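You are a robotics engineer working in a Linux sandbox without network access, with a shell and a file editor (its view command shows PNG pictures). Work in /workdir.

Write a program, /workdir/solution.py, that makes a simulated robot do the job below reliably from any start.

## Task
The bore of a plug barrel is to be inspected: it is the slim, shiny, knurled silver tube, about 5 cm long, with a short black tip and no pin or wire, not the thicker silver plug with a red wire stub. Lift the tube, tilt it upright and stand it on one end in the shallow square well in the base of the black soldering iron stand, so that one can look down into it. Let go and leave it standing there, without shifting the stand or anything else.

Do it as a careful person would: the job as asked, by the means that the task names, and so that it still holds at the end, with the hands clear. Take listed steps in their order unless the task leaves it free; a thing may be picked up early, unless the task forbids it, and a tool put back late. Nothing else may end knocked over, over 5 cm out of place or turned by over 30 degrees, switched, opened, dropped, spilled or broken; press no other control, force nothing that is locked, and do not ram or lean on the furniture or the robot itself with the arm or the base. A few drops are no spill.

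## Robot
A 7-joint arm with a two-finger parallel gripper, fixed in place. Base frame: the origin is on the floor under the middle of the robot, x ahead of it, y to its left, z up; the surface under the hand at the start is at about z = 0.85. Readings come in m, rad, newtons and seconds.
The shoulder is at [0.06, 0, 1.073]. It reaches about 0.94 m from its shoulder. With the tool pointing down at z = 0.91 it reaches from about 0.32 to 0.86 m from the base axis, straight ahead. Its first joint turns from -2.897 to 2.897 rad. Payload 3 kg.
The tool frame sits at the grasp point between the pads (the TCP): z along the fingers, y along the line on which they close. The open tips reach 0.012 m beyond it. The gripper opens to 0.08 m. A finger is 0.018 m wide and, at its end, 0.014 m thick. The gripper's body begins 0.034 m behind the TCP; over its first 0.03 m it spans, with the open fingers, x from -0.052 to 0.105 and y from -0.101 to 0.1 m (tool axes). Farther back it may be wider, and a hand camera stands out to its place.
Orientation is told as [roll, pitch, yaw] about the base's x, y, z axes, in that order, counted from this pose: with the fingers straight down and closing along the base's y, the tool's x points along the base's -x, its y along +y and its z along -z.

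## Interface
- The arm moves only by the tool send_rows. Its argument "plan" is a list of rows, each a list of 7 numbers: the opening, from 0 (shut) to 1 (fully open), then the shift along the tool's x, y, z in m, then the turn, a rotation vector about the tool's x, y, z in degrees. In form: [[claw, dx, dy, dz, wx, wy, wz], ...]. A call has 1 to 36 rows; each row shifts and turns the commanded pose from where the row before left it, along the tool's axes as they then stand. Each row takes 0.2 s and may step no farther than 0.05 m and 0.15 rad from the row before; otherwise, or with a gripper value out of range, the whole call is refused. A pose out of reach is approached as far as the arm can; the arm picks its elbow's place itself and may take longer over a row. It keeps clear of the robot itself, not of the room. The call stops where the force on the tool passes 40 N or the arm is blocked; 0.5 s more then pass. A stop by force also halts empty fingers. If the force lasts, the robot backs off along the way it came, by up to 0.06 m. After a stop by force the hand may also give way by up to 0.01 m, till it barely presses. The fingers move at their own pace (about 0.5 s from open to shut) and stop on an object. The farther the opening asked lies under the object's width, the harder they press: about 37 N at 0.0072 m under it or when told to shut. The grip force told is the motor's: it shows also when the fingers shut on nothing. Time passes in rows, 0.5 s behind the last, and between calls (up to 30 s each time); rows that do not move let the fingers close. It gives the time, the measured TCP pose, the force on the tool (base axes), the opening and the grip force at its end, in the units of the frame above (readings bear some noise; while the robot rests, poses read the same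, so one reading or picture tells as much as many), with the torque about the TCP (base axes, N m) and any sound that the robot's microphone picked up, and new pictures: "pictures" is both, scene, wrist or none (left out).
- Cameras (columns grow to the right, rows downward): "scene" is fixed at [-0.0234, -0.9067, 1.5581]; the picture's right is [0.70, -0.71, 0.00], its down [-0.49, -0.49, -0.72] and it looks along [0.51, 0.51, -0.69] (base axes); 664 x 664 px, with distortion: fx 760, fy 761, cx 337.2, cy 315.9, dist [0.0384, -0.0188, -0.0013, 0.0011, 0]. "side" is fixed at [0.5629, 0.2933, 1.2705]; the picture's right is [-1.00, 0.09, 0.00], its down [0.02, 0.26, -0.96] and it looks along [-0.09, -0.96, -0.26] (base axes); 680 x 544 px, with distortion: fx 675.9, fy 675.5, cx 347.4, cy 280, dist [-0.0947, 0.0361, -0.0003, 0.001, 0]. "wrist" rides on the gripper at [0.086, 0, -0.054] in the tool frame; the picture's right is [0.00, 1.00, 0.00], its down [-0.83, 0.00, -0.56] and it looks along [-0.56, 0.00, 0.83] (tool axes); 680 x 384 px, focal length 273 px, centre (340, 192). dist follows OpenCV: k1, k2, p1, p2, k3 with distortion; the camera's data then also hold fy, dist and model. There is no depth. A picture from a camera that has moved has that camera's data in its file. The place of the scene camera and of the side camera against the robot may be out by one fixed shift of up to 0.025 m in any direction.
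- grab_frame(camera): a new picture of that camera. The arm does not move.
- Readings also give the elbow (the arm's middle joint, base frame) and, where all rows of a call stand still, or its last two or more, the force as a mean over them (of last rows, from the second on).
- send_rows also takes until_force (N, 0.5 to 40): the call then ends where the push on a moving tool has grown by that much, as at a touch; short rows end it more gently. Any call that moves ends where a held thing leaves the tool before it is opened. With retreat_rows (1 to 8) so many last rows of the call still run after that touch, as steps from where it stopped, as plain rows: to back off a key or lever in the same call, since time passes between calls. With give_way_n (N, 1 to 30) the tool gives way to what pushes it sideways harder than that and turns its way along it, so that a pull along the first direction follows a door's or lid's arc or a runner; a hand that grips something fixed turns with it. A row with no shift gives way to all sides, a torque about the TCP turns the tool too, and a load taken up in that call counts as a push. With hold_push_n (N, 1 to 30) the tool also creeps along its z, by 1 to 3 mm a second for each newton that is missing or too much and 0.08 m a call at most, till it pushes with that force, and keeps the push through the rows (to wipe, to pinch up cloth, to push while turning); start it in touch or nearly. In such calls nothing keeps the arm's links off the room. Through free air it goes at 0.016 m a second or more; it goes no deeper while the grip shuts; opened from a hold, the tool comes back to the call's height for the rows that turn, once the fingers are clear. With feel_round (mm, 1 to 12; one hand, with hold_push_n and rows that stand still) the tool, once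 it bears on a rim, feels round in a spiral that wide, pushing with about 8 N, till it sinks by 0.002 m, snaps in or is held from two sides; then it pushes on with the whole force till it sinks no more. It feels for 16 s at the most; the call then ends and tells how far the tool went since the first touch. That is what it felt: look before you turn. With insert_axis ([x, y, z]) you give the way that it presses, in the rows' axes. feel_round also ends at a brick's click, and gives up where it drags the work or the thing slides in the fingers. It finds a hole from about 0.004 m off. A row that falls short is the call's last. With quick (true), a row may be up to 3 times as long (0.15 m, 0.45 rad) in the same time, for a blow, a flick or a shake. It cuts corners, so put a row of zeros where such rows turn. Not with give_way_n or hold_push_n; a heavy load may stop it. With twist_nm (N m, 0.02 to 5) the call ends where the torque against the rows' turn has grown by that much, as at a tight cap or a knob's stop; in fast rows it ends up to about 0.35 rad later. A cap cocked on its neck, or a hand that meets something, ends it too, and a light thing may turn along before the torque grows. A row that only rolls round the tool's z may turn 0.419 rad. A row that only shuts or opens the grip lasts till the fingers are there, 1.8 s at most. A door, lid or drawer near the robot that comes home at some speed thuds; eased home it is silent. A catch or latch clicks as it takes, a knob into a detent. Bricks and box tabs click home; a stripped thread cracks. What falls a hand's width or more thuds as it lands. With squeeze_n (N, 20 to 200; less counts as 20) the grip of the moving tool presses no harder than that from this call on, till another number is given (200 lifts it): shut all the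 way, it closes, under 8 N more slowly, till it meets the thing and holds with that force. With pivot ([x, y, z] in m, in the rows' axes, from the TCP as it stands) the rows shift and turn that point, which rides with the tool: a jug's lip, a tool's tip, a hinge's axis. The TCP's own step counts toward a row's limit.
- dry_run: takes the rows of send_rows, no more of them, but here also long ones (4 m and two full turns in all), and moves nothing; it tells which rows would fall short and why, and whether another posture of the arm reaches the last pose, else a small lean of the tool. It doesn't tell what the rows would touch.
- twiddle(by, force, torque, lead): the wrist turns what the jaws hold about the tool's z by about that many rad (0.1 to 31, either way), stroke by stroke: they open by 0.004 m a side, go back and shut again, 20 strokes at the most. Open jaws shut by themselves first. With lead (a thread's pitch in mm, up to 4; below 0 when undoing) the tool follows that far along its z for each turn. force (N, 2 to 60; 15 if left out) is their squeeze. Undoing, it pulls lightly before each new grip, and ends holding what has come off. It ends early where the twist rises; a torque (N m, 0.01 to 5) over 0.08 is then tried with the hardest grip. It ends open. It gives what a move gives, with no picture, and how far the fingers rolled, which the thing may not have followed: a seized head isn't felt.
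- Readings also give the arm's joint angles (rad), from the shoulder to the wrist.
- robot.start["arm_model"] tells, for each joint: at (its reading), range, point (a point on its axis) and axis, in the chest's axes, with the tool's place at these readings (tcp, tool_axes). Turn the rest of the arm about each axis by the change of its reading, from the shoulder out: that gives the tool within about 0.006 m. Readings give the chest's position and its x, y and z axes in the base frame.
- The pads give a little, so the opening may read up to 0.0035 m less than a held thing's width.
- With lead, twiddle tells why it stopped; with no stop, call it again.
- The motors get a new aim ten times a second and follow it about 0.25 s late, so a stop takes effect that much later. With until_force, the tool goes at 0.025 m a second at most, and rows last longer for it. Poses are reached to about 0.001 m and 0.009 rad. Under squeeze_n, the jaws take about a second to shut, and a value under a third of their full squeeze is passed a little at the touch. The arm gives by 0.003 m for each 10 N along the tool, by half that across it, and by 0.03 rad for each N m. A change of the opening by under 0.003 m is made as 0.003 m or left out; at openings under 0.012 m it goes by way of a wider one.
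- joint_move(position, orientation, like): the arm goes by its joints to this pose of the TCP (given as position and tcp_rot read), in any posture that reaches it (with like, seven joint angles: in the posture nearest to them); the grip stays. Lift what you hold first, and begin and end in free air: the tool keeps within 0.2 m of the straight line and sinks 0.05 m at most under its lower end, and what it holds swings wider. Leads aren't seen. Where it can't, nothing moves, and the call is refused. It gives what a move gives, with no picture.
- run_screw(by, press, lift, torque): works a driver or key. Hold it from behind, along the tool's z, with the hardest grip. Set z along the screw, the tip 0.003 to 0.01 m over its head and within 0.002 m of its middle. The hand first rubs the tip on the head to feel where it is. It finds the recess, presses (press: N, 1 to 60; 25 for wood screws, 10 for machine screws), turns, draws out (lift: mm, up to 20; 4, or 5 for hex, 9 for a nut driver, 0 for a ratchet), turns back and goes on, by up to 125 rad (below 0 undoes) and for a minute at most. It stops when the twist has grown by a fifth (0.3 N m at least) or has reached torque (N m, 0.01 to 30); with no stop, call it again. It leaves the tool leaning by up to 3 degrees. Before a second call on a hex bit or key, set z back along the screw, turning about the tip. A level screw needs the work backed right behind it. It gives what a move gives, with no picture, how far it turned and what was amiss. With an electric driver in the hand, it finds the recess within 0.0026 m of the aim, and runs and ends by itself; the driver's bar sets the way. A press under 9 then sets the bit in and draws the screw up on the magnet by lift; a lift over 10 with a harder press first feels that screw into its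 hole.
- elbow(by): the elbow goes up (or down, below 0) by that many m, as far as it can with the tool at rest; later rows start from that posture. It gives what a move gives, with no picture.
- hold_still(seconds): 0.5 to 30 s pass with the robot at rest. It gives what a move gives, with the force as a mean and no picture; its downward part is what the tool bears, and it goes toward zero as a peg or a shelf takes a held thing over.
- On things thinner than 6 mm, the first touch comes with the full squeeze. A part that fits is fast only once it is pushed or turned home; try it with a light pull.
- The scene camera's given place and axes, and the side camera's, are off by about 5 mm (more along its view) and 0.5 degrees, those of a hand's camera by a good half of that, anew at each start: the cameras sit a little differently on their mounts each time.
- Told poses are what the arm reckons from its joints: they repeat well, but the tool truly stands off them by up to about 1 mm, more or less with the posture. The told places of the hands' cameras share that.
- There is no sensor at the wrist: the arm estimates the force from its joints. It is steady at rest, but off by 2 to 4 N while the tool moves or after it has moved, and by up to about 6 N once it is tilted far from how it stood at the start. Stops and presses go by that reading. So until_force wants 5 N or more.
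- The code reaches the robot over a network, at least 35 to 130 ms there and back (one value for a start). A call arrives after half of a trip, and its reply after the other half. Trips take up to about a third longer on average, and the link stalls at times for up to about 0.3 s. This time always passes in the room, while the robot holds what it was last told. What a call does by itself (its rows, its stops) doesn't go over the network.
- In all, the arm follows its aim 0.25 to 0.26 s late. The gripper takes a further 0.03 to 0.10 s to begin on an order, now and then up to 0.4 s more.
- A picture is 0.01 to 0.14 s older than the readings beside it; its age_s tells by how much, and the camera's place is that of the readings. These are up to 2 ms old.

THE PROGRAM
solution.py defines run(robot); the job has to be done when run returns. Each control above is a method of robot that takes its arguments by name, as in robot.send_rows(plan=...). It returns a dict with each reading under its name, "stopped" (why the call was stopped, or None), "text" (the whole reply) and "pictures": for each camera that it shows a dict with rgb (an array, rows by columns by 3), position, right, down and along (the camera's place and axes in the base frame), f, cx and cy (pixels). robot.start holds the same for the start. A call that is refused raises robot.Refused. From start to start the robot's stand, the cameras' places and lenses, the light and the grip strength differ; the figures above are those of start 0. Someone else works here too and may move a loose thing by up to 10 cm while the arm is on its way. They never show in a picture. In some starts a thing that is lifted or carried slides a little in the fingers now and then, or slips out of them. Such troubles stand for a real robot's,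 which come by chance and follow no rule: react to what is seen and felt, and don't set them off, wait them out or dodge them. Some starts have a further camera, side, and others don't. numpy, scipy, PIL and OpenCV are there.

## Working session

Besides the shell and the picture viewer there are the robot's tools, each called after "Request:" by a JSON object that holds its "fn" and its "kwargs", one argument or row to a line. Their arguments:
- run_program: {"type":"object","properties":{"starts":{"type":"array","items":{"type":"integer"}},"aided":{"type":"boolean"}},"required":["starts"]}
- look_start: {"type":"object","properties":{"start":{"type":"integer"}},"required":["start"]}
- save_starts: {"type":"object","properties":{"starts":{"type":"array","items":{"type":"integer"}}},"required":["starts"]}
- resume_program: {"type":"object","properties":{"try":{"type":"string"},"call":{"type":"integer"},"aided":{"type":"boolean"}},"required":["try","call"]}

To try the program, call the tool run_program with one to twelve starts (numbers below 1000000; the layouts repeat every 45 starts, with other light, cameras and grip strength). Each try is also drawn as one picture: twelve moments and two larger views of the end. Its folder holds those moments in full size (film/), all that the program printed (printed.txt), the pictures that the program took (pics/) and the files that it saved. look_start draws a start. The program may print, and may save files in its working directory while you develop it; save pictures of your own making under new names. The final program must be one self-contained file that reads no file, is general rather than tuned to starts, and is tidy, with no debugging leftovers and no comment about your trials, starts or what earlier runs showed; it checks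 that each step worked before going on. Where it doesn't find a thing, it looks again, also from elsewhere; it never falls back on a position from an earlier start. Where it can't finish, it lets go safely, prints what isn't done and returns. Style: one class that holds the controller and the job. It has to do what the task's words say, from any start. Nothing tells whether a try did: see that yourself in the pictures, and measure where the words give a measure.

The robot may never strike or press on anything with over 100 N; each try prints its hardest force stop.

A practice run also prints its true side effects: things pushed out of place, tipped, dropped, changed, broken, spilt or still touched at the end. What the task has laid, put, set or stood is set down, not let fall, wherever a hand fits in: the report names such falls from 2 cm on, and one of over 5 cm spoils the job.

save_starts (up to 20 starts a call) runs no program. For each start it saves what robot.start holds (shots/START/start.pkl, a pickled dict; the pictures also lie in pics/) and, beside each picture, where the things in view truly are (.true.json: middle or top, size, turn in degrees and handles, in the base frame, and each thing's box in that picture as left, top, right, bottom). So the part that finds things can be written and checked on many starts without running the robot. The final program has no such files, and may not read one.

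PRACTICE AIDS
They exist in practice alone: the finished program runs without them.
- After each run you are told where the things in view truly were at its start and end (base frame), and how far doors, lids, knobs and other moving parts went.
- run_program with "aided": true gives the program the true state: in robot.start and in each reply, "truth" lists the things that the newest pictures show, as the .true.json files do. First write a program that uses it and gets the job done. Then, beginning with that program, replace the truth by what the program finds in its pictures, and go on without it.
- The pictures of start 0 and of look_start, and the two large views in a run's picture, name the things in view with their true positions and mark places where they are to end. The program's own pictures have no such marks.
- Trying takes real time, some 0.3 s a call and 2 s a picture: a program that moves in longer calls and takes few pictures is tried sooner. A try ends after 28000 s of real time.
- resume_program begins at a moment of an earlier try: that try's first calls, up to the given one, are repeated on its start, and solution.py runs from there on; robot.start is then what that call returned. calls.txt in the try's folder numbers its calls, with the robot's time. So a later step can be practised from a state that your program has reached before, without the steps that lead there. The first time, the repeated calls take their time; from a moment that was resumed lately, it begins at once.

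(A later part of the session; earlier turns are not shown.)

```bash
cd /workdir && wc -l solution.py && cat solution.py
```

```text
728 solution.py
"""Stands the knurled plug barrel, bore up, in the well of the soldering iron stand.

Among other things the tube can only be taken from straight above, while the stand's coil only admits
a hand that comes in low from the front. So the tube is first carried to a bare part of the bench, taken
anew with the hand slanted, and then turned upright. Everything is found with the wrist camera, whose
mounting is measured from the finger pads.

A pose is [x, y, z, roll, pitch, yaw] and a place on the bench is [x, y, heading], in m and degrees.
The tube's heading runs from its mouth to its black tip, the stand's from its well to its coil.
"""
from types import SimpleNamespace

import cv2
import numpy as np
from scipy.ndimage import map_coordinates
from scipy.spatial.transform import Rotation

MM = 0.001
UP = np.array([0.0, 0.0, 1.0])
BENCH = 0.85

# The robot.
SHOULDER = np.array([0.06, 0.0, 0.0])
FULL_OPEN = 0.08
TOOL_DOWN = np.diag([-1.0, 1.0, -1.0])
EYE = np.array([0.0862, 0.0, -0.055])
EYE_AXES = np.array([[0, 1, 0], [-0.8268, 0, -0.5625], [-0.5625, 0, 0.8268]]).T

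# The things.
TUBE_RADIUS = 7 * MM
TUBE_HALF = 23.8 * MM
TUBE_WIDTHS = (9.5 * MM, 15.5 * MM)
WELL_FLOOR = 11 * MM
BASE_TOP = 21 * MM

# How the job is done.
TRAVEL_HEIGHT = BENCH + 0.14
CARRY_HEIGHT = BENCH + 0.09
HOVER_HEIGHT = BENCH + 0.065
SLANT = 30.0
SLEEVE_GRIPS = (-18 * MM, -15.5 * MM, -20.5 * MM, -4 * MM)
KNURL_GRIP = -4 * MM
ATTEMPTS = 7


# Geometry

def unit(v):
    return v / np.maximum(np.linalg.norm(v, axis=-1, keepdims=True), 1e-9)


def level(heading):
    """The horizontal unit vector with this heading."""
    angle = np.radians(heading)
    return np.stack([np.cos(angle), np.sin(angle), 0 * angle], -1)


def heading_of(v):
    return np.degrees(np.arctan2(v[1], v[0]))


def near(angle, middle):
    """The same direction as angle, counted within half a turn of middle."""
    return middle + (angle - middle + 180) % 360 - 180


def azimuth_of(point):
    return heading_of(point[:2] - SHOULDER[:2])


def polar(radius, azimuth, height):
    return SHOULDER + radius * level(azimuth) + height * UP


def raised(place, height):
    """The point at this height over a place, or over each of several places."""
    return np.concatenate([place[..., :2], np.full_like(place[..., :1], height)], -1)


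def at_height(pose, height):
    return np.r_[pose[:2], height, pose[3:]]


def tool_axes(pose):
    return Rotation.from_euler("xyz", pose[3:], degrees=True).as_matrix() @ TOOL_DOWN


def block(*spans):
    """A grid of points in m. Each span is given in mm: a value, a list of values or (from, to, count)."""
    axes = [np.linspace(*span) if isinstance(span, tuple) else np.atleast_1d(span) for span in spans]
    return np.stack(np.meshgrid(*axes), -1).reshape(-1, len(spans)) * MM


def arc(along, radius, first, last, count):
    """Points in m on a circle round the first axis, given in mm and degrees."""
    angles = np.radians(np.linspace(first, last, count))
    return np.column_stack([np.full(count, along), radius * np.sin(angles), radius * np.cos(angles)]) * MM


def edges(*parts):
    """From pairs of (edge points, way to the brighter side): all the points, and their brighter neighbours."""
    return np.array([np.vstack([points for points, _ in parts]),
                     np.vstack([points + MM * unit(np.asarray(way, float)) for points, way in parts])])


def placed(places, points):
    """Where points given as (ahead, left, up) lie in the base frame, for each of these places."""
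    ahead = level(places[:, 2])
    return raised(places, BENCH)[:, None] + points @ np.stack([ahead, np.cross(UP, ahead), UP + 0 * ahead], -2)


# Shapes

# The outline of one pad when the gripper is wide open, in the tool frame.
PAD_EDGES = edges(
    (block(8.6, 49.4, (-4, 5.5, 8)), [0, 1, 0]),
    (block((-7.5, 6.5, 8), 48.1, -5.4), [0, 1, 0]),
    (block(-8.6, (41, 47.5, 8), -5.4), [-1, 0, 0]),
    (block(-8.6, 40, (-5, -1, 4)), [0, -1, 0]),
    (block(7.6, (41.5, 47.5, 8), 10.7), [0, 0, 1]))

# The tube, from its middle, as (towards the tip, aside, towards the camera). A zone is (look, weight, points):
# knurl, sleeve and tip, then bare wood beside it and beyond both ends, where a plug has its pin and wire.
TUBE_ZONES = (
    ("silver", 1.5, block((-9.5, 6, 6), (-4.5, 4.5, 4), 5.5)),
    ("grey", 1.0, block((-21, -13, 4), (-2.5, 2.5, 3), 5.5)),
    ("black", 1.5, block((13, 22, 5), (-2.5, 2.5, 3), 3)),
    ("wood", 0.6, block((-20, 20, 9), 9.5, 0)),
    ("wood", 0.6, block((-20, 20, 9), -9.5, 0)),
    ("wood", 0.6, block((-40, -34, 3), (-2, 2, 2), 0)),
    ("wood", 0.6, block((33, 39, 3), (-2, 2, 2), 0)))
BORE = arc(-23.8, 4.7, 0, 337.5, 16)
TIP_END = arc(23.8, 4.7, -60, 60, 7)
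TUBE_EDGES = edges(
    (BORE, BORE * [0, 1, 1]),
    (block((-9, 3, 5), 6.6, 0), [0, -1, 0]),
    (block((-9, 3, 5), -6.6, 0), [0, 1, 0]),
    (arc(8.8, 6.7, -60, 60, 9), [-1, 0, 0]),
    (block((14, 22, 4), 4.9, 0), [0, 1, 0]),
    (block((14, 22, 4), -4.9, 0), [0, -1, 0]),
    (TIP_END, TIP_END * [0.13, 1, 0.5]))
# Its cross sections: distance from the mouth and outer radius; and the inner radii at the mouth and the tip.
SECTIONS, SECTION_RADII = np.array([[0, 12.8, 22, 31.8, 47.6], [6.1, 6.6, 6.6, 6.6, 4.7]]) * MM
MOUTH_RADIUS, HOLE_RADIUS = 4.8 * MM, 2.5 * MM

# The stand, from the bench under the middle of its well, as (ahead, left, up): rim, back, well and nut.
STAND_ZONES = (
    ("black", 2.0, np.vstack([block(-28, (-36, 36, 7), 21), block((-20, 90, 9), [-37, 37], 21)])),
    ("black", 1.0, block((38, 90, 5), [-28, -18, 18, 28], 21)),
    ("slate", 1.0, block((-4, 24, 5), (-22, 22, 6), 11)),
    ("silver", 0.7, block((50, 60, 3), (-4, 6, 3), 24)))
STAND_SIDES = (
    (block(-31, (-36, 36, 14), 0), np.array([-1, 0, 0])),
    (block((-22, 76, 12), 42.5, 0), np.array([0, 1, 0])),
    (block((-22, 76, 12), -42.5, 0), np.array([0, -1, 0])))

# The bench that the slanted hand and its camera come close to, and a margin round it.
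HAND_ROOM = block((-140, 50, 48), (-45, 45, 24), 0)
HAND_MARGIN = block((-170, 90, 33), (-100, 100, 26), 0)


# Vision

def search(score, start, spread, rounds=6, count=250):
    """The best parameters near start and their mark; score marks many rows of parameters at once."""
    random = np.random.default_rng(0)
    best, cover = np.array(start, float), np.diag(np.square(spread))
    for _ in range(rounds):
        tries = np.vstack([best, random.multivariate_normal(best, cover, count)])
        marks = score(tries)
        elite = tries[np.argsort(marks)[-count // 12:]]
        best, cover = elite[-1], 0.15 * cover + np.cov(elite.T)
    return best, marks.max()


def classify(rgb):
    """Maps of how wooden, grey, silver, black and slate blue each pixel is, judged against the bench's colour."""
    def above(value, edge, softness):
        return 0.5 + 0.5 * np.tanh((value - edge) / softness)

    logs = np.log(rgb.astype(np.float32) + 8)
    tone = np.dstack([logs.mean(-1), logs[..., 1] - logs[..., 0], logs[..., 2] - logs[..., 0]])
    burnt = rgb[..., 0] > 250
    warm = tone[(tone[..., 0] > 4.2) & (tone[..., 2] < -0.05) & ~burnt][::11]
    if len(warm) < 100:
        raise RuntimeError("the camera does not show the bench")
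    bench = np.median(warm, 0)
    for _ in range(3):
        apart = np.linalg.norm(warm[:, 1:] - bench[1:], axis=1)
        bench = np.median(warm[apart <= max(0.08, apart.min())], 0)
    light = tone[..., 0] - bench[0]
    green, blue = (cv2.GaussianBlur(tone[..., k] - bench[k], (0, 0), 0.8) for k in (1, 2))
    wood = np.exp(-(green / 0.07) ** 2 - ((blue + 0.02) / 0.14) ** 2) * above(light, -1.4, 0.3)
    grey = np.exp(-((green - 0.15) / 0.08) ** 2 - ((blue - 0.2) / 0.14) ** 2)
    return {"shade": np.log(rgb.mean(-1) + 40),
            "wood": np.maximum(wood, burnt & (rgb[..., 2] < 245)),
            "grey": grey,
            "silver": grey * above(cv2.GaussianBlur(light, (0, 0), 1.0), -0.7, 0.3),
            "black": above(-light, 0.9, 0.3),
            "slate": above(-light, 0.7, 0.3) * above(blue, 0.45, 0.1)}


def camera_axes(picture):
    return Rotation.from_matrix(np.transpose([picture["right"], picture["down"], picture["along"]])).as_matrix()


def view_of(picture, mount):
    """A wrist picture's maps and camera, corrected by the mount's shift and roll."""
    axes = camera_axes(picture)
    return SimpleNamespace(
        rgb=picture["rgb"], maps=classify(picture["rgb"]),
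        eye=np.array(picture["position"]) + axes @ mount[:3],
        axes=axes @ Rotation.from_euler("z", mount[3]).as_matrix(),
        focal=picture["f"], middle=np.array([picture["cx"], picture["cy"]]))


def project(view, points):
    local = (points - view.eye) @ view.axes
    return view.focal * local[..., :2] / np.maximum(local[..., 2:], MM) + view.middle


def sample(image, pixels):
    return map_coordinates(image, [pixels[..., 1], pixels[..., 0]], order=1, output=float)


def contrast(image, pixels, brighter, reach):
    """From -1 to 1: how much the image brightens across each pixel, towards its brighter neighbour."""
    step = reach * unit(brighter - pixels)
    return np.tanh((sample(image, pixels + step) - sample(image, pixels - step)) / 0.8)


def likeness(view, zones):
    """From 0 to 1: how well all the zones (look, weight, pixels) have their look."""
    logs = [np.log(sample(view.maps[look], pixels).mean(-1) + 0.03) for look, _, pixels in zones]
    return np.exp(np.average(logs, 0, [weight for _, weight, _ in zones]))


def fit_mount(pictures):
    """The wrist camera's shift and roll on its mount, and a mark, from pictures with the gripper wide open."""
    shade = np.log(np.max([picture["rgb"] for picture in pictures], 0).mean(-1) + 40)
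    focal, middle = pictures[0]["f"], [pictures[0]["cx"], pictures[0]["cy"]]
    pads = (np.concatenate([PAD_EDGES, PAD_EDGES * [1, -1, 1]], 1) - EYE) @ EYE_AXES

    def score(mounts, reach):
        local = (pads[:, None] - mounts[:, None, :3]) @ Rotation.from_euler("z", mounts[:, 3:]).as_matrix()
        return contrast(shade, *(focal * local[..., :2] / local[..., 2:] + middle), reach).mean(-1)

    tries = block((-12, 12, 17), (-12, 12, 17), (-22, 22, 23), 0)
    mount, _ = search(lambda x: score(x, 2.5), tries[score(tries, 4).argmax()], [MM, MM, 2 * MM, 0.005], 4, 500)
    return search(lambda x: score(x, 1), mount, [0.4 * MM, 0.4 * MM, MM, 0.005], 7, 500)


def guesses(view, look, height, spacing, score, count):
    """The most promising places, well apart or opposed, among those where the picture has this look."""
    rows, columns = np.nonzero(cv2.blur(view.maps[look], (5, 5))[::3, ::3] > 0.45)
    rays = np.column_stack([(3.0 * np.column_stack([columns, rows]) - view.middle) / view.focal, np.ones(len(rows))])
    rays = rays @ view.axes.T
    rays *= (height - view.eye[2]) / np.minimum(rays[:, 2:], -MM)
    seeds = (view.eye + rays[np.linalg.norm(rays, axis=1) < 0.45])[:, :2]
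    seeds = np.unique(np.round(seeds / spacing), axis=0) * spacing
    headings = np.arange(0.0, 360.0, 12.0)
    tries = np.column_stack([np.repeat(seeds, len(headings), 0), np.tile(headings, len(seeds))])
    if len(tries):
        tries = tries[np.argsort(-np.concatenate([score(part) for part in np.array_split(tries, 16)]))]
    chosen = []
    while len(tries) and len(chosen) < count:
        chosen.append(tries[0])
        offsets = tries - tries[0]
        tries = tries[(np.linalg.norm(offsets[:, :2], axis=1) > 5 * spacing) | (level(offsets[:, 2])[:, 0] < 0)]
    return chosen


def tube_pixels(view, middles, axes, points):
    aside = unit(np.cross(axes, view.eye - middles))
    return project(view, middles[:, None] + points @ np.stack([axes, aside, np.cross(aside, axes)], -2))


def tube_likeness(view, middles, axes, zones=TUBE_ZONES):
    return likeness(view, [(look, weight, tube_pixels(view, middles, axes, points)) for look, weight, points in zones])


def tube_outline(view, middles, axes):
    """How well the tube's edges show; those of the bore count only where it faces the camera."""
    marks = contrast(view.maps["shade"], *(tube_pixels(view, middles, axes, points) for points in TUBE_EDGES), 1.2)
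    weights = np.ones_like(marks)
    weights[:, :len(BORE)] = np.clip((unit(middles - view.eye) * axes).sum(-1, keepdims=True) / 0.4, 0, 1)
    return np.average(marks, -1, weights)


def lying(places):
    return raised(places, BENCH + TUBE_RADIUS), level(places[:, 2])


def fit_tube(view, guess):
    """The place of the tube near a guess, and a mark: about 0.5 for the tube, under 0.3 for other things."""
    place, _ = search(lambda x: tube_likeness(view, *lying(x)), guess, [2 * MM, 2 * MM, 7], 4)
    place, outline = search(lambda x: tube_outline(view, *lying(x)), place, [1.2 * MM, 1.2 * MM, 3])
    return place, outline * tube_likeness(view, *lying(place[None]))[0]


def spot_tubes(view):
    places = guesses(view, "silver", BENCH + 2 * TUBE_RADIUS, 3 * MM, lambda x: tube_likeness(view, *lying(x)), 10)
    return [fit_tube(view, place) for place in places]


def stand_sides(view, places, margin):
    """The pixels of the base's outline and of points beyond it: its foot on a near side, its top on a far one."""
    for points, outward in STAND_SIDES:
        edge, beyond = placed(places, points), placed(places, points + margin * outward)
        lift = BASE_TOP * UP * (((view.eye - edge) * (beyond - edge)).sum(-1, keepdims=True) < 0)
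        yield project(view, edge + lift), project(view, beyond + lift)


def stand_likeness(view, places):
    zones = [(look, weight, project(view, placed(places, points))) for look, weight, points in STAND_ZONES]
    return likeness(view, zones + [("wood", 0.6, beyond) for _, beyond in stand_sides(view, places, 9 * MM)])


def stand_outline(view, places):
    return np.mean([contrast(view.maps["shade"], *side, 2.5).mean(-1) for side in stand_sides(view, places, MM)], 0)


def spot_stands(view):
    """Places of the well, each with a mark: about 0.5 for the stand, under 0.35 for other things."""
    found = []
    for guess in guesses(view, "black", BENCH + WELL_FLOOR, 8 * MM, lambda x: stand_likeness(view, x), 3):
        place, _ = search(lambda x: stand_likeness(view, x), guess, [5 * MM, 5 * MM, 6], 4)
        place, outline = search(lambda x: stand_outline(view, x), place, [2.5 * MM, 2.5 * MM, 2])
        found.append((place, outline * stand_likeness(view, place[None])[0]))
    return found


def best_of(found, least):
    """The place with the best mark, or None if that is under least."""
    place, mark = max(found, key=lambda pair: pair[1], default=(None, 0))
    return place if mark >= least else None


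def fit_held(view, mouth, axis, across):
    """The held tube's mouth and axis, and a mark, from how it hides the bench, which also shows through its bore.

    The pads let it slide and turn only in the plane that is square to across.
    """
    frame = np.array([axis, np.cross(axis, across), across])
    patch = mouth + block(0, (-13, 17, 76), (-3, 3, 15)).reshape(76, 15, 3) @ frame
< truncated lines 348-394 >
...two grips
        self.leads = []         # places where the tube may be, the likeliest first
        self.grip = None        # how the tube is held: the point along it, the hand's roll and its pitch
        self.misses = 0         # grips from above that did not get it

    # Controller

    def rows_to(self, pose, step=0.04):
        """Rows from the commanded pose to this one, swinging round the shoulder."""
        ends = np.array([[np.linalg.norm(p[:2] - SHOULDER[:2]), azimuth_of(p), *p[2:]] for p in (self.pose, pose)])
        change = np.abs(ends[1] - ends[0])
        length = np.linalg.norm([change[0], ends[:, 0].max() * np.radians(change[1]), change[2]])
        count = int(max(length / step, change[3:].sum() / 7)) + 1
        path = [np.r_[polar(*p[:3]), p[3:]] for p in np.linspace(*ends, count + 1)]
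        rows = []
        for start, end in zip(path, path[1:]):
            back = tool_axes(start).T
            turn = Rotation.from_matrix(back @ tool_axes(end)).as_rotvec(degrees=True)
            rows.append(np.r_[self.opening / FULL_OPEN, back @ (end[:3] - start[:3]), turn].tolist())
        return rows

    def adopt(self, position, angles):
        """Takes a measured pose as the commanded one."""
        self.pose = np.r_[position, near(np.asarray(angles), self.pose[3:])]

    def move(self, pose, step=0.04, **options):
        """Moves towards a pose and tells whether the hand got there."""
        rows = self.rows_to(pose, step)
        for first in range(0, len(rows), 36):
            self.reading = self.robot.send_rows(plan=rows[first:first + 36], **options)
            if self.reading["stopped"] or "out of reach" in self.reading["text"]:
                self.pose = self.pose + (pose - self.pose) * first / len(rows)
                self.adopt(self.reading["position"], np.degrees(self.reading["tcp_rot"]))
                return False
        self.pose = np.array(pose, float)
        return True

    def go(self, pose, step=0.04):
        """Moves to a pose through free air, with the tube if it is held."""
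        arrived = self.move(pose, step)
        self.check_hold()
        if not arrived:
            raise RuntimeError(f"the arm did not get through: {self.reading['stopped'] or 'out of reach'}")

    def rise(self, height):
        if self.pose[2] < height - 2 * MM:
            self.move(at_height(self.pose, height), 0.02)
            self.check_hold()

    def travel(self, pose):
        """Takes the empty hand over everything on the bench to a pose, or as near as it reaches."""
        self.rise(TRAVEL_HEIGHT)
        if not self.move(pose) and self.reading["stopped"]:
            raise RuntimeError(f"the arm did not get through: {self.reading['stopped']}")

    def lower(self, height, force):
        """Sinks gently to a height and tells whether it met something first: a stop that repeats is a touch."""
        target = at_height(self.pose, height)
        stops = [np.inf]
        while not self.move(target, 2.5 * MM, until_force=force):
            self.check_hold()
            if stops[-1] - self.pose[2] < 1.2 * MM:
                return True
            stops.append(self.pose[2])
        return False

    def rest(self, rows=1, **options):
        self.reading = self.robot.send_rows(plan=[[self.opening / FULL_OPEN, 0, 0, 0, 0, 0, 0]] * rows, **options)

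    def set_opening(self, opening):
        if opening != self.opening:
            self.opening = opening
            self.rest()

    def holds_tube(self):
        return TUBE_WIDTHS[0] < self.reading["gripper_width"] < TUBE_WIDTHS[1]

    def check_hold(self):
        if self.grip is not None and not self.holds_tube():
            self.grip = None
            self.leads = [np.r_[self.pose[:2], azimuth_of(self.pose)]]
            raise RuntimeError("the tube slipped out of the fingers")

    def picture(self):
        """A wrist picture with the arm at rest. The hand's pose is taken from the camera's, so that both agree."""
        self.rest(pictures="wrist")
        self.check_hold()
        picture = self.reading["pictures"]["wrist"]
        axes = camera_axes(picture) @ EYE_AXES.T
        angles = Rotation.from_matrix(axes @ TOOL_DOWN).as_euler("xyz", degrees=True)
        self.adopt(picture["position"] - axes @ EYE, angles)
        return picture

    def look(self):
        return view_of(self.picture(), self.mount)

    # Finding things

    def survey(self):
        """Yields the views of one stretch of the bench after another, first where the scene camera is aimed."""
        scene = self.robot.start["pictures"]["scene"]
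        eye, along = np.array(scene["position"]), np.array(scene["along"])
        middle = azimuth_of(eye + along * (BENCH - eye[2]) / along[2])
        for radius, turns in ((0.64, (36, 12, -12, -36)), (0.44, (-60, -20, 20, 60)), (0.68, (48, 24, 0, -24, -48))):
            pictures = []
            for turn in turns:
                self.travel(np.r_[polar(radius, middle + turn, BENCH + 0.19), 0, 0, middle + turn])
                self.set_opening(FULL_OPEN)
                pictures.append(self.picture())
            if self.mount is None:
                mount, mark = fit_mount(pictures)
                if mark < 0.4:
                    continue
                self.mount = mount
            yield [view_of(picture, self.mount) for picture in pictures]

    def tube_leads(self, views):
        found = sorted((pair for view in views for pair in spot_tubes(view)), key=lambda pair: -pair[1])
        leads = []
        for place, mark in found:
            if mark > 0.18 and all(np.linalg.norm(place[:2] - lead[:2]) > 0.03 for lead in leads):
                leads.append(place)
        return leads[:4]

    def find_stand(self):
        for views in self.survey():
            self.leads = self.leads or self.tube_leads(views)
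            self.well = best_of([pair for view in views for pair in spot_stands(view)], 0.38)
            if self.well is not None:
                return
        raise RuntimeError("the soldering iron stand was not found")

    def find_bare_place(self):
        for turn in (8, 45, -30):
            azimuth = azimuth_of(self.well) + turn
            self.travel(np.r_[polar(0.42, azimuth, BENCH + 0.23), 0, 0, azimuth])
            self.bare = bare_place(self.look(), azimuth)
            if self.bare is not None:
                return
        raise RuntimeError("no bare part of the bench was found")

    def inspect(self, lead):
        """Looks at a lead from close by, into the mouth if there is one. Gives the tube's place, or None."""
        for _ in range(3):
            yaw = near(lead[2], azimuth_of(lead) + 45)
            self.travel(np.r_[raised(lead, TRAVEL_HEIGHT) - 0.04 * level(yaw), 0, 0, yaw])
            found = spot_tubes(self.look())
            place = best_of(found, 0.25)
            if place is None:
                return None
            if np.linalg.norm(place[:2] - lead[:2]) < 0.015 and abs(near(place[2] - lead[2], 0)) < 20:
                return best_of(found, 0.33)
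            lead = place
        return None

    def find_tube(self):
        stretches = self.survey()
        while True:
            while self.leads:
                place = self.inspect(self.leads.pop(0))
                if place is not None:
                    self.leads = [place]
                    return place
            views = next(stretches, None)
            if views is None:
                raise RuntimeError("the tube was not found")
            self.leads = self.tube_leads(views)

    def see_tube(self, place):
        """Measures the tube's place again from where the hand is."""
        view = self.look()
        seen = best_of([fit_tube(view, place)], 0.3)
        if seen is None:
            raise RuntimeError("the tube is no longer where it was")
        self.leads = [seen]
        return seen

    # Handling the tube

    def grip_pose(self, place, along, roll, pitch):
        """The pose that has this point of the lying tube between the pads, with the tips just off the bench."""
        pose = np.r_[0, 0, 0, roll, pitch, near(place[2], azimuth_of(place) + 45)]
        axes = tool_axes(pose)
        tips = np.abs(axes[2]) @ [9 * MM, 23 * MM, 12 * MM]
        depth = (tips + 1.5 * MM - TUBE_RADIUS) / -axes[2, 2]
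        pose[:3] = raised(place, BENCH + TUBE_RADIUS) + along * level(place[2]) - depth * axes[:, 2]
        return pose

    def upright_grip(self, place):
        """A grip from above, leaning outward no more than the arm's reach demands."""
        along = SLEEVE_GRIPS[self.misses % len(SLEEVE_GRIPS)]
        outward = level(azimuth_of(place) - place[2])
        for lean in (0, 6, 12, 18):
            grip = along, lean * outward[1], -lean * outward[0]
            if "fall short" not in self.robot.dry_run(plan=self.rows_to(self.grip_pose(place, *grip)))["text"]:
                return grip
        raise RuntimeError("the tube lies out of reach")

    def take(self, place, grip):
        """Sinks round the tube, shuts the fingers on it and lifts it."""
        pose = self.grip_pose(place, *grip)
        self.go(at_height(pose, BENCH + 0.048), 0.015)
        self.lower(pose[2], 7)
        if self.pose[2] > pose[2] + 3 * MM:
            raise RuntimeError("something is in the way of the fingers")
        opening = self.opening
        self.set_opening(0.0)
        if not self.holds_tube():
            self.set_opening(opening)
            raise RuntimeError("the fingers did not get the tube")
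        self.grip = grip
        self.rise(CARRY_HEIGHT)

    def pick_from_above(self, place):
        self.set_opening(17.5 * MM)
        grip = self.upright_grip(place)
        for _ in range(3):
            self.go(at_height(self.grip_pose(place, *grip), HOVER_HEIGHT), 0.02)
            aimed, place = place, self.see_tube(place)
            if np.linalg.norm(place[:2] - aimed[:2]) < 1.5 * MM:
                break
        self.misses += 1
        self.take(place, grip)
        self.misses = 0

    def lay_down(self):
        """Lays the held tube on the bare part of the bench and lifts the hand off it."""
        pose = self.grip_pose(self.bare, *self.grip)
        self.rise(CARRY_HEIGHT)
        self.go(at_height(np.r_[pose[:3], self.pose[3:5], pose[5]], CARRY_HEIGHT))
        self.go(at_height(pose, CARRY_HEIGHT))
        self.go(at_height(pose, pose[2] + 0.02), 0.02)
        self.lower(pose[2] - 3 * MM, 5)
        self.grip, self.leads = None, [self.bare]
        self.set_opening(17.5 * MM)
        self.set_opening(26 * MM)
        self.rise(HOVER_HEIGHT)

    def pick_slanted(self):
        self.go(at_height(self.grip_pose(self.bare, SLEEVE_GRIPS[0], 0, 0), HOVER_HEIGHT))
        place = self.see_tube(self.see_tube(self.bare))
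        self.take(place, (KNURL_GRIP, 0, -SLANT))

    def held_as_taken(self):
        """The tube's mouth and axis in the tool frame, as it came between the pads."""
        pose = self.grip_pose(self.bare, *self.grip)
        axis = level(self.bare[2])
        mouth = raised(self.bare, BENCH + TUBE_RADIUS) - TUBE_HALF * axis
        return np.array([mouth - pose[:3], axis]) @ tool_axes(pose)

    def placing_pose(self, mouth, axis, back, height):
        """The pose that has the held tube upright, its tip this far in front of the well's middle and over its floor."""
        pitch = np.degrees(np.arctan2(-axis[0], axis[2]))
        pose = np.r_[0, 0, 0, 0, pitch, near(self.well[2] + 180, azimuth_of(self.well) - 45)]
        tip = raised(self.well, BENCH + WELL_FLOOR + height) - back * level(self.well[2])
        pose[:3] = tip - tool_axes(pose) @ (mouth + 2 * TUBE_HALF * axis)
        return pose

    def face_the_well(self):
        """Brings the tube upright in front of the stand, looks at both, and gives the tube's mouth and axis."""
        held = self.held_as_taken()
        self.go(np.r_[self.pose[:4], 90 - SLANT, self.pose[5]])
        for back in (0.1, 0.11, 0.09, 0.13):
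            self.go(self.placing_pose(*held, back, 0.04))
            view = self.look()
            well = best_of(spot_stands(view), 0.36)
            if well is None:
                continue
            moved, self.well = np.linalg.norm(well[:2] - self.well[:2]), well
            axes = tool_axes(self.pose)
            mouth, axis, mark = fit_held(view, self.pose[:3] + axes @ held[0], axes @ held[1], axes[:, 1])
            mouth, axis = np.array([mouth - self.pose[:3], axis]) @ axes
            if moved < 0.02 and mark > 0.85 and axis @ held[1] > np.cos(np.radians(12)):
                return mouth, axis
        self.well = None
        raise RuntimeError("the tube and the well were not both seen as they should be")

    def stand_in_well(self):
        held = self.face_the_well()
        self.go(self.placing_pose(*held, 0, 0.025), 0.025)
        floor = self.placing_pose(*held, 0, 0)[2]
        if not self.lower(floor - 6 * MM, 5) or self.pose[2] > floor + 7.5 * MM:
            self.go(self.placing_pose(*held, 0, 0.03), 0.01)
            self.go(self.placing_pose(*held, 0.1, 0.04), 0.025)
            raise RuntimeError("the tube did not come down on the well's floor")
        self.grip, self.leads = None, []
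        self.set_opening(17.5 * MM)
        self.set_opening(35 * MM)
        backward = -tool_axes(self.pose)[:, 2]
        self.go(self.pose + np.r_[0.05 * backward, 0, 0, 0], 0.01)
        self.go(self.pose + np.r_[0.07 * backward + 0.04 * UP, 0, 0, 0], 0.025)

    def check_standing(self):
        for shift in (0 * UP, -0.02 * level(self.well[2]), 0.03 * UP):
            self.go(self.pose + np.r_[shift, 0, 0, 0])
            if stands_upright(self.look(), self.well):
                return
        raise RuntimeError("the tube is not standing in the well")

    # The job

    def attempt(self):
        if self.well is None:
            self.find_stand()
        if self.bare is None:
            self.find_bare_place()
        self.pick_from_above(self.find_tube())
        self.lay_down()
        self.pick_slanted()
        self.stand_in_well()
        self.check_standing()

    def let_go(self):
        """Lays the tube down if it is still held, and lifts the hand clear."""
        for _ in range(3):
            try:
                if self.grip is not None:
                    self.lay_down()
                self.rise(TRAVEL_HEIGHT)
                return
            except (RuntimeError, self.robot.Refused) as trouble:
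                print(f"While letting go: {trouble}.")

    def run(self):
        for _ in range(ATTEMPTS):
            try:
                self.attempt()
                print("Done: the tube stands upright in the well.")
                return
            except (RuntimeError, self.robot.Refused) as trouble:
                print(f"Setback: {trouble}.")
                self.let_go()
        print("Not done: the tube is not standing in the well.")


def run(robot):
    TubeJob(robot).run()
```

```bash
cd /workdir && sed -n 340,400p solution.py
```

```text
    """The held tube's mouth and axis, and a mark, from how it hides the bench, which also shows through its bore.

    The pads let it slide and turn only in the plane that is square to across.
    """
    frame = np.array([axis, np.cross(axis, across), across])
    patch = mouth + block(0, (-13, 17, 76), (-3, 3, 15)).reshape(76, 15, 3) @ frame
    pixels = np.minimum(project(view, patch), 2 * view.middle - 1)
    colours = np.log(np.stack([sample(view.rgb[..., k], pixels) for k in range(3)], -1) + 8)
    off = colours - np.linspace(np.median(colours[:5], (0, 1)), np.median(colours[-5:], (0, 1)), 76)[:, None]
    plain = np.exp(-(off.mean(-1) / 0.15) ** 2 - ((off[..., 1] - off[..., 0]) / 0.06) ** 2).ravel() - 0.65
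    eye, rays = frame @ (view.eye - mouth), (patch - view.eye).reshape(-1, 1, 3) @ frame.T
    hits = eye[1:] + rays[..., 1:] / rays[..., :1] * (SECTIONS - eye[0])[:, None]

    def score(slides):
        centres = slides[:, None, :1] + slides[:, None, 1:] * SECTIONS
        apart = np.hypot(hits[..., 0] - centres, hits[..., 1])
        past = (apart - SECTION_RADII).min(-1)
        through = np.minimum(MOUTH_RADIUS - apart[..., 0], HOLE_RADIUS - apart[..., -1])
        return (0.5 + 0.5 * np.tanh(np.maximum(past, through) / (0.3 * MM))) @ plain

    (shift, slope), mark = search(score, [0, 0], [2 * MM, 0.09], 5)
    return mouth + shift * frame[1], unit(axis + slope * frame[1]), mark / max(plain[plain > 0].sum(), 100)


def stands_upright(view, well):
    """Whether the tube is seen standing in the well with its mouth up."""
    middles = placed(well[None], block((-20, 20, 41), (-26, 26, 53), 0))[0] + (WELL_FLOOR + TUBE_HALF) * UP
    axes = np.tile(-UP, (len(middles), 1))
    return (tube_outline(view, middles, axes) * tube_likeness(view, middles, axes, TUBE_ZONES[:1])).max() > 0.11


def bare_place(view, azimuth):
    """A place near this azimuth where the tube can be laid and taken with a slanted hand, or None."""
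    choices = [(radius, turn) for radius in np.arange(0.44, 0.57, 0.02) for turn in range(-30, 31, 5)]
    places = np.array([[*polar(radius, azimuth + turn, 0)[:2], azimuth + turn - 75] for radius, turn in choices])
    taken = (cv2.blur(view.maps["wood"], (3, 3)) < 0.3) - 1.0
    room, margin = (1 + sample(taken, project(view, placed(places, points))).mean(-1)
                    for points in (HAND_ROOM, HAND_MARGIN))
    costs = 20 * room + margin + [0.2 * abs(radius - 0.46) + 0.001 * abs(turn) for radius, turn in choices]
    return places[costs.argmin()] if room[costs.argmin()] < 0.005 else None


class TubeJob:
    """The arm's controller and the job. A step that did not work raises RuntimeError and is tried anew."""

    def __init__(self, robot):
        self.robot = robot
        self.reading = robot.start
        self.pose = np.r_[robot.start["position"], np.degrees(robot.start["tcp_rot"])]
        self.opening = FULL_OPEN
        self.mount = None       # the wrist camera's shift and roll
        self.well = None        # the stand's place
        self.bare = None        # where the tube is laid between the two grips
        self.leads = []         # places where the tube may be, the likeliest first
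        self.grip = None        # how the tube is held: the point along it, the hand's roll and its pitch
        self.misses = 0         # grips from above that did not get it

    # Controller

    def rows_to(self, pose, step=0.04):
        """Rows from the commanded pose to this one, swinging round the shoulder."""
```

Request:
{"fn": "run_program", "kwargs": {
  "starts": [100]
}}

```text
start 100: the program ran to its end; ended at 78 s after 47 calls; force stops 0; side effects: none; picture: runs/012_start100/film.png
truly, at the start (base frame, m): knurled plug barrel middle [0.715, -0.452, 0.857], turned 86.0 degrees; iron stand sponge well top [0.419, -0.667, 0.861], turned 167.0 degrees; new brass piezo disc middle [0.159, -0.555, 0.85], turned -135.0 degrees; brass tip cleaner middle [0.081, -0.661, 0.859], turned -135.0 degrees; tip cleaner tray middle [0.081, -0.661, 0.854], turned -135.0 degrees; spool of solder middle [0.05, -0.771, 0.864], turned -135.0 degrees; amplifier power key middle [0.164, -0.829, 0.895], slid to -0.0 (shut 0.0, open 0.001); soldering iron cord middle [0.381, -0.609, 0.856]; amplifier gain knob middle [0.184, -0.851, 0.903], turned to 0.0 degrees (shut 0.0, open 270.0)
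truly, at the end (base frame, m): knurled plug barrel middle [0.419, -0.668, 0.885], turned -13.0 degrees; iron stand sponge well top [0.419, -0.667, 0.861], turned 167.0 degrees; soldering iron cord middle [0.381, -0.609, 0.856]; soldering iron stand middle [0.461, -0.677, 0.906], turned 167.0 degrees; new brass piezo disc middle [0.159, -0.555, 0.85], turned -135.0 degrees; clear plastic tub middle [0.49, -0.531, 0.879], turned -135.0 degrees; jack plug of the blue cable middle [0.408, -0.812, 0.857], turned -157.0 degrees; taped red lead middle [0.49, -0.53, 0.862], turned -135.0 degrees; string of hot glue middle [0.516, -0.589, 0.851], turned -135.0 degrees; brass tip cleaner middle [0.081, -0.661, 0.859], turned -135.0 degrees; blue microphone cable middle [0.537, -0.699, 0.854]; tip cleaner tray middle [0.081, -0.661, 0.854], turned -135.0 degrees; small jack plug middle [0.442, -0.419, 0.855], turned -141.0 degrees; test amplifier middle [0.166, -0.873, 0.873], turned -135.0 degrees; taped splice middle [0.574, -0.603, 0.853], turned -135.0 degrees; twin lead middle [0.554, -0.524, 0.852]
truly, parts that move: amplifier power key slides from 0 (shut) to 1 (open) mm: -0 at the start, -0 to -0 on the way, -0 at the end; amplifier gain knob turns from 0 (shut) to 270 (open) degrees: 0 at the start, 0 to 0 on the way, 0 at the end; recorder erase key slides from 0 (shut) to 1 (open) mm: -0 at the start, -0 to -0 on the way, -0 at the end; recorder mark key slides from 0 (shut) to 1 (open) mm: -0 at the start, -0 to -0 on the way, -0 at the end; recorder file key slides from 0 (shut) to 1 (open) mm: -0 at the start, -0 to -0 on the way, -0 at the end; recorder power key slides from 0 (shut) to 1 (open) mm: -0 at the start, -0 to -0 on the way, -0 at the end; recorder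 gain plus key slides from 0 (shut) to 1 (open) mm: -0 at the start, -0 to -0 on the way, -0 at the end; recorder gain minus key slides from 0 (shut) to 1 (open) mm: -0 at the start, -0 to -0 on the way, -0 at the end
Done: the tube stands upright in the well.
```

View /workdir/runs/012_start100/film.png

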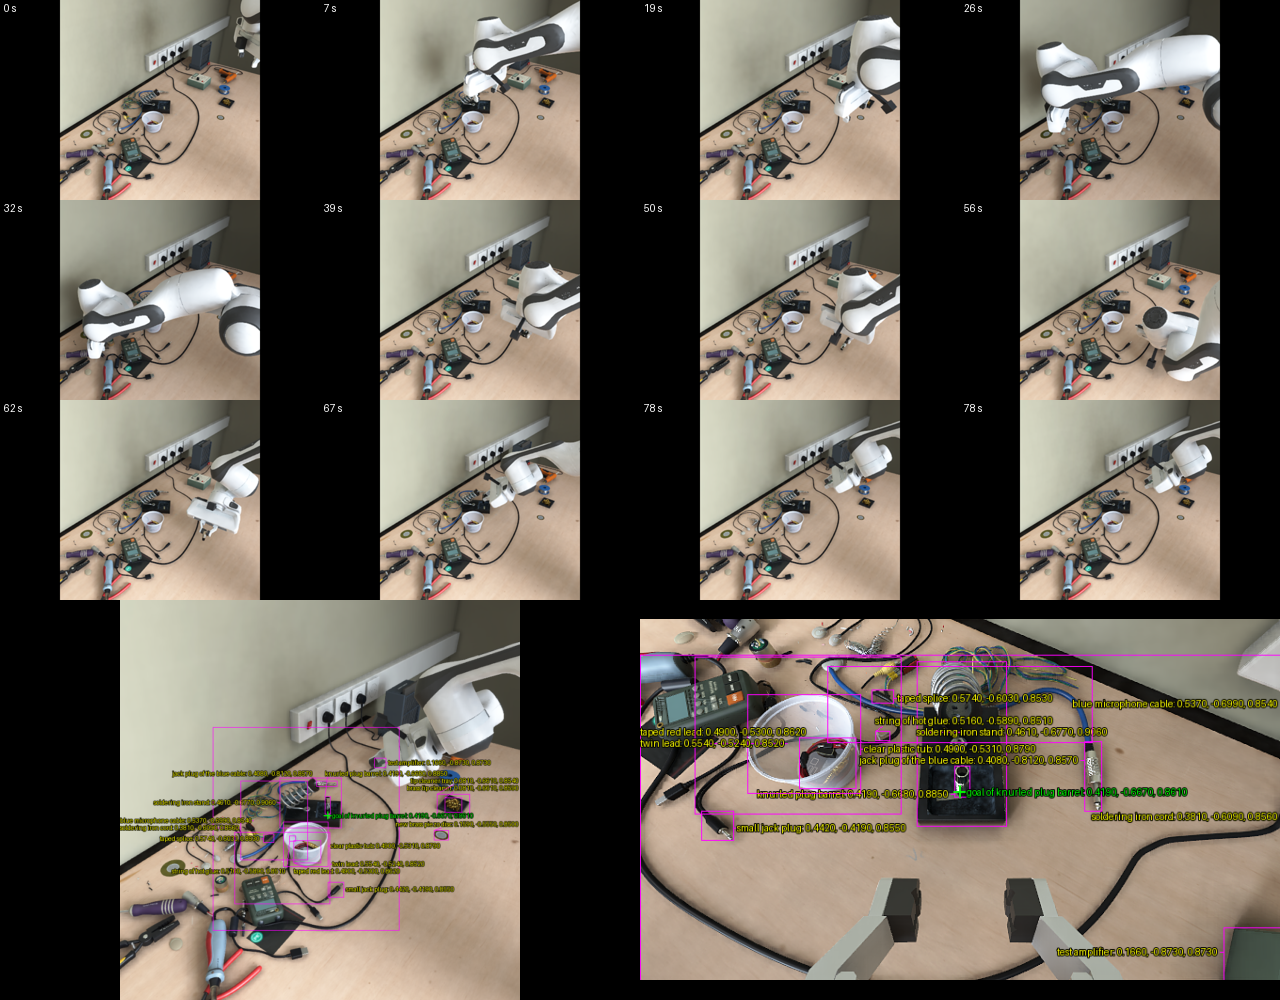

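```bash
cd /workdir && cp solution.py sol_v1.py && cat runs/012_start100/calls.txt | cut -c1-220; ls runs/012_start100 runs/012_start100/pics
```

```text
1 3.8 s send_rows
2 4.6 s send_rows
3 6.5 s send_rows
4 7.3 s send_rows
5 9.3 s send_rows
6 10.0 s send_rows
7 12.0 s send_rows
8 12.8 s send_rows
9 19.5 s send_rows
10 20.2 s send_rows
11 23.0 s send_rows
12 23.8 s send_rows
13 25.8 s send_rows
14 25.8 s dry_run
15 27.3 s send_rows
16 28.1 s send_rows
17 29.1 s send_rows
18 32.5 s send_rows
19 33.4 s send_rows
20 34.8 s send_rows
21 39.0 s send_rows
22 39.7 s send_rows
23 40.9 s send_rows
24 43.2 s send_rows
25 44.4 s send_rows
26 45.4 s send_rows
27 46.3 s send_rows
28 47.5 s send_rows
29 48.2 s send_rows
30 49.0 s send_rows
31 49.8 s send_rows
32 53.3 s send_rows
33 56.4 s send_rows
34 57.4 s send_rows
35 58.9 s send_rows
36 62.0 s send_rows
37 64.4 s send_rows
38 65.1 s send_rows
39 67.3 s send_rows
40 70.4 s send_rows
41 71.5 s send_rows
42 72.5 s send_rows
43 73.5 s send_rows
44 75.2 s send_rows
45 76.6 s send_rows
46 77.3 s send_rows
47 78.1 s send_rows
runs/012_start100:
calls.txt
film
film.png
pics
printed.txt
solution.py

runs/012_start100/pics:
000_scene.json
000_scene.png
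000_side.json
000_side.png
000_wrist.json
000_wrist.png
002_wrist.json
002_wrist.png
005_wrist.json
005_wrist.png
007_wrist.json
007_wrist.png
010_wrist.json
010_wrist.png
013_wrist.json
013_wrist.png
015_wrist.json
015_wrist.png
020_wrist.json
020_wrist.png
037_wrist.json
037_wrist.png
038_wrist.json
038_wrist.png
048_wrist.json
048_wrist.png
059_wrist.json
059_wrist.png
```

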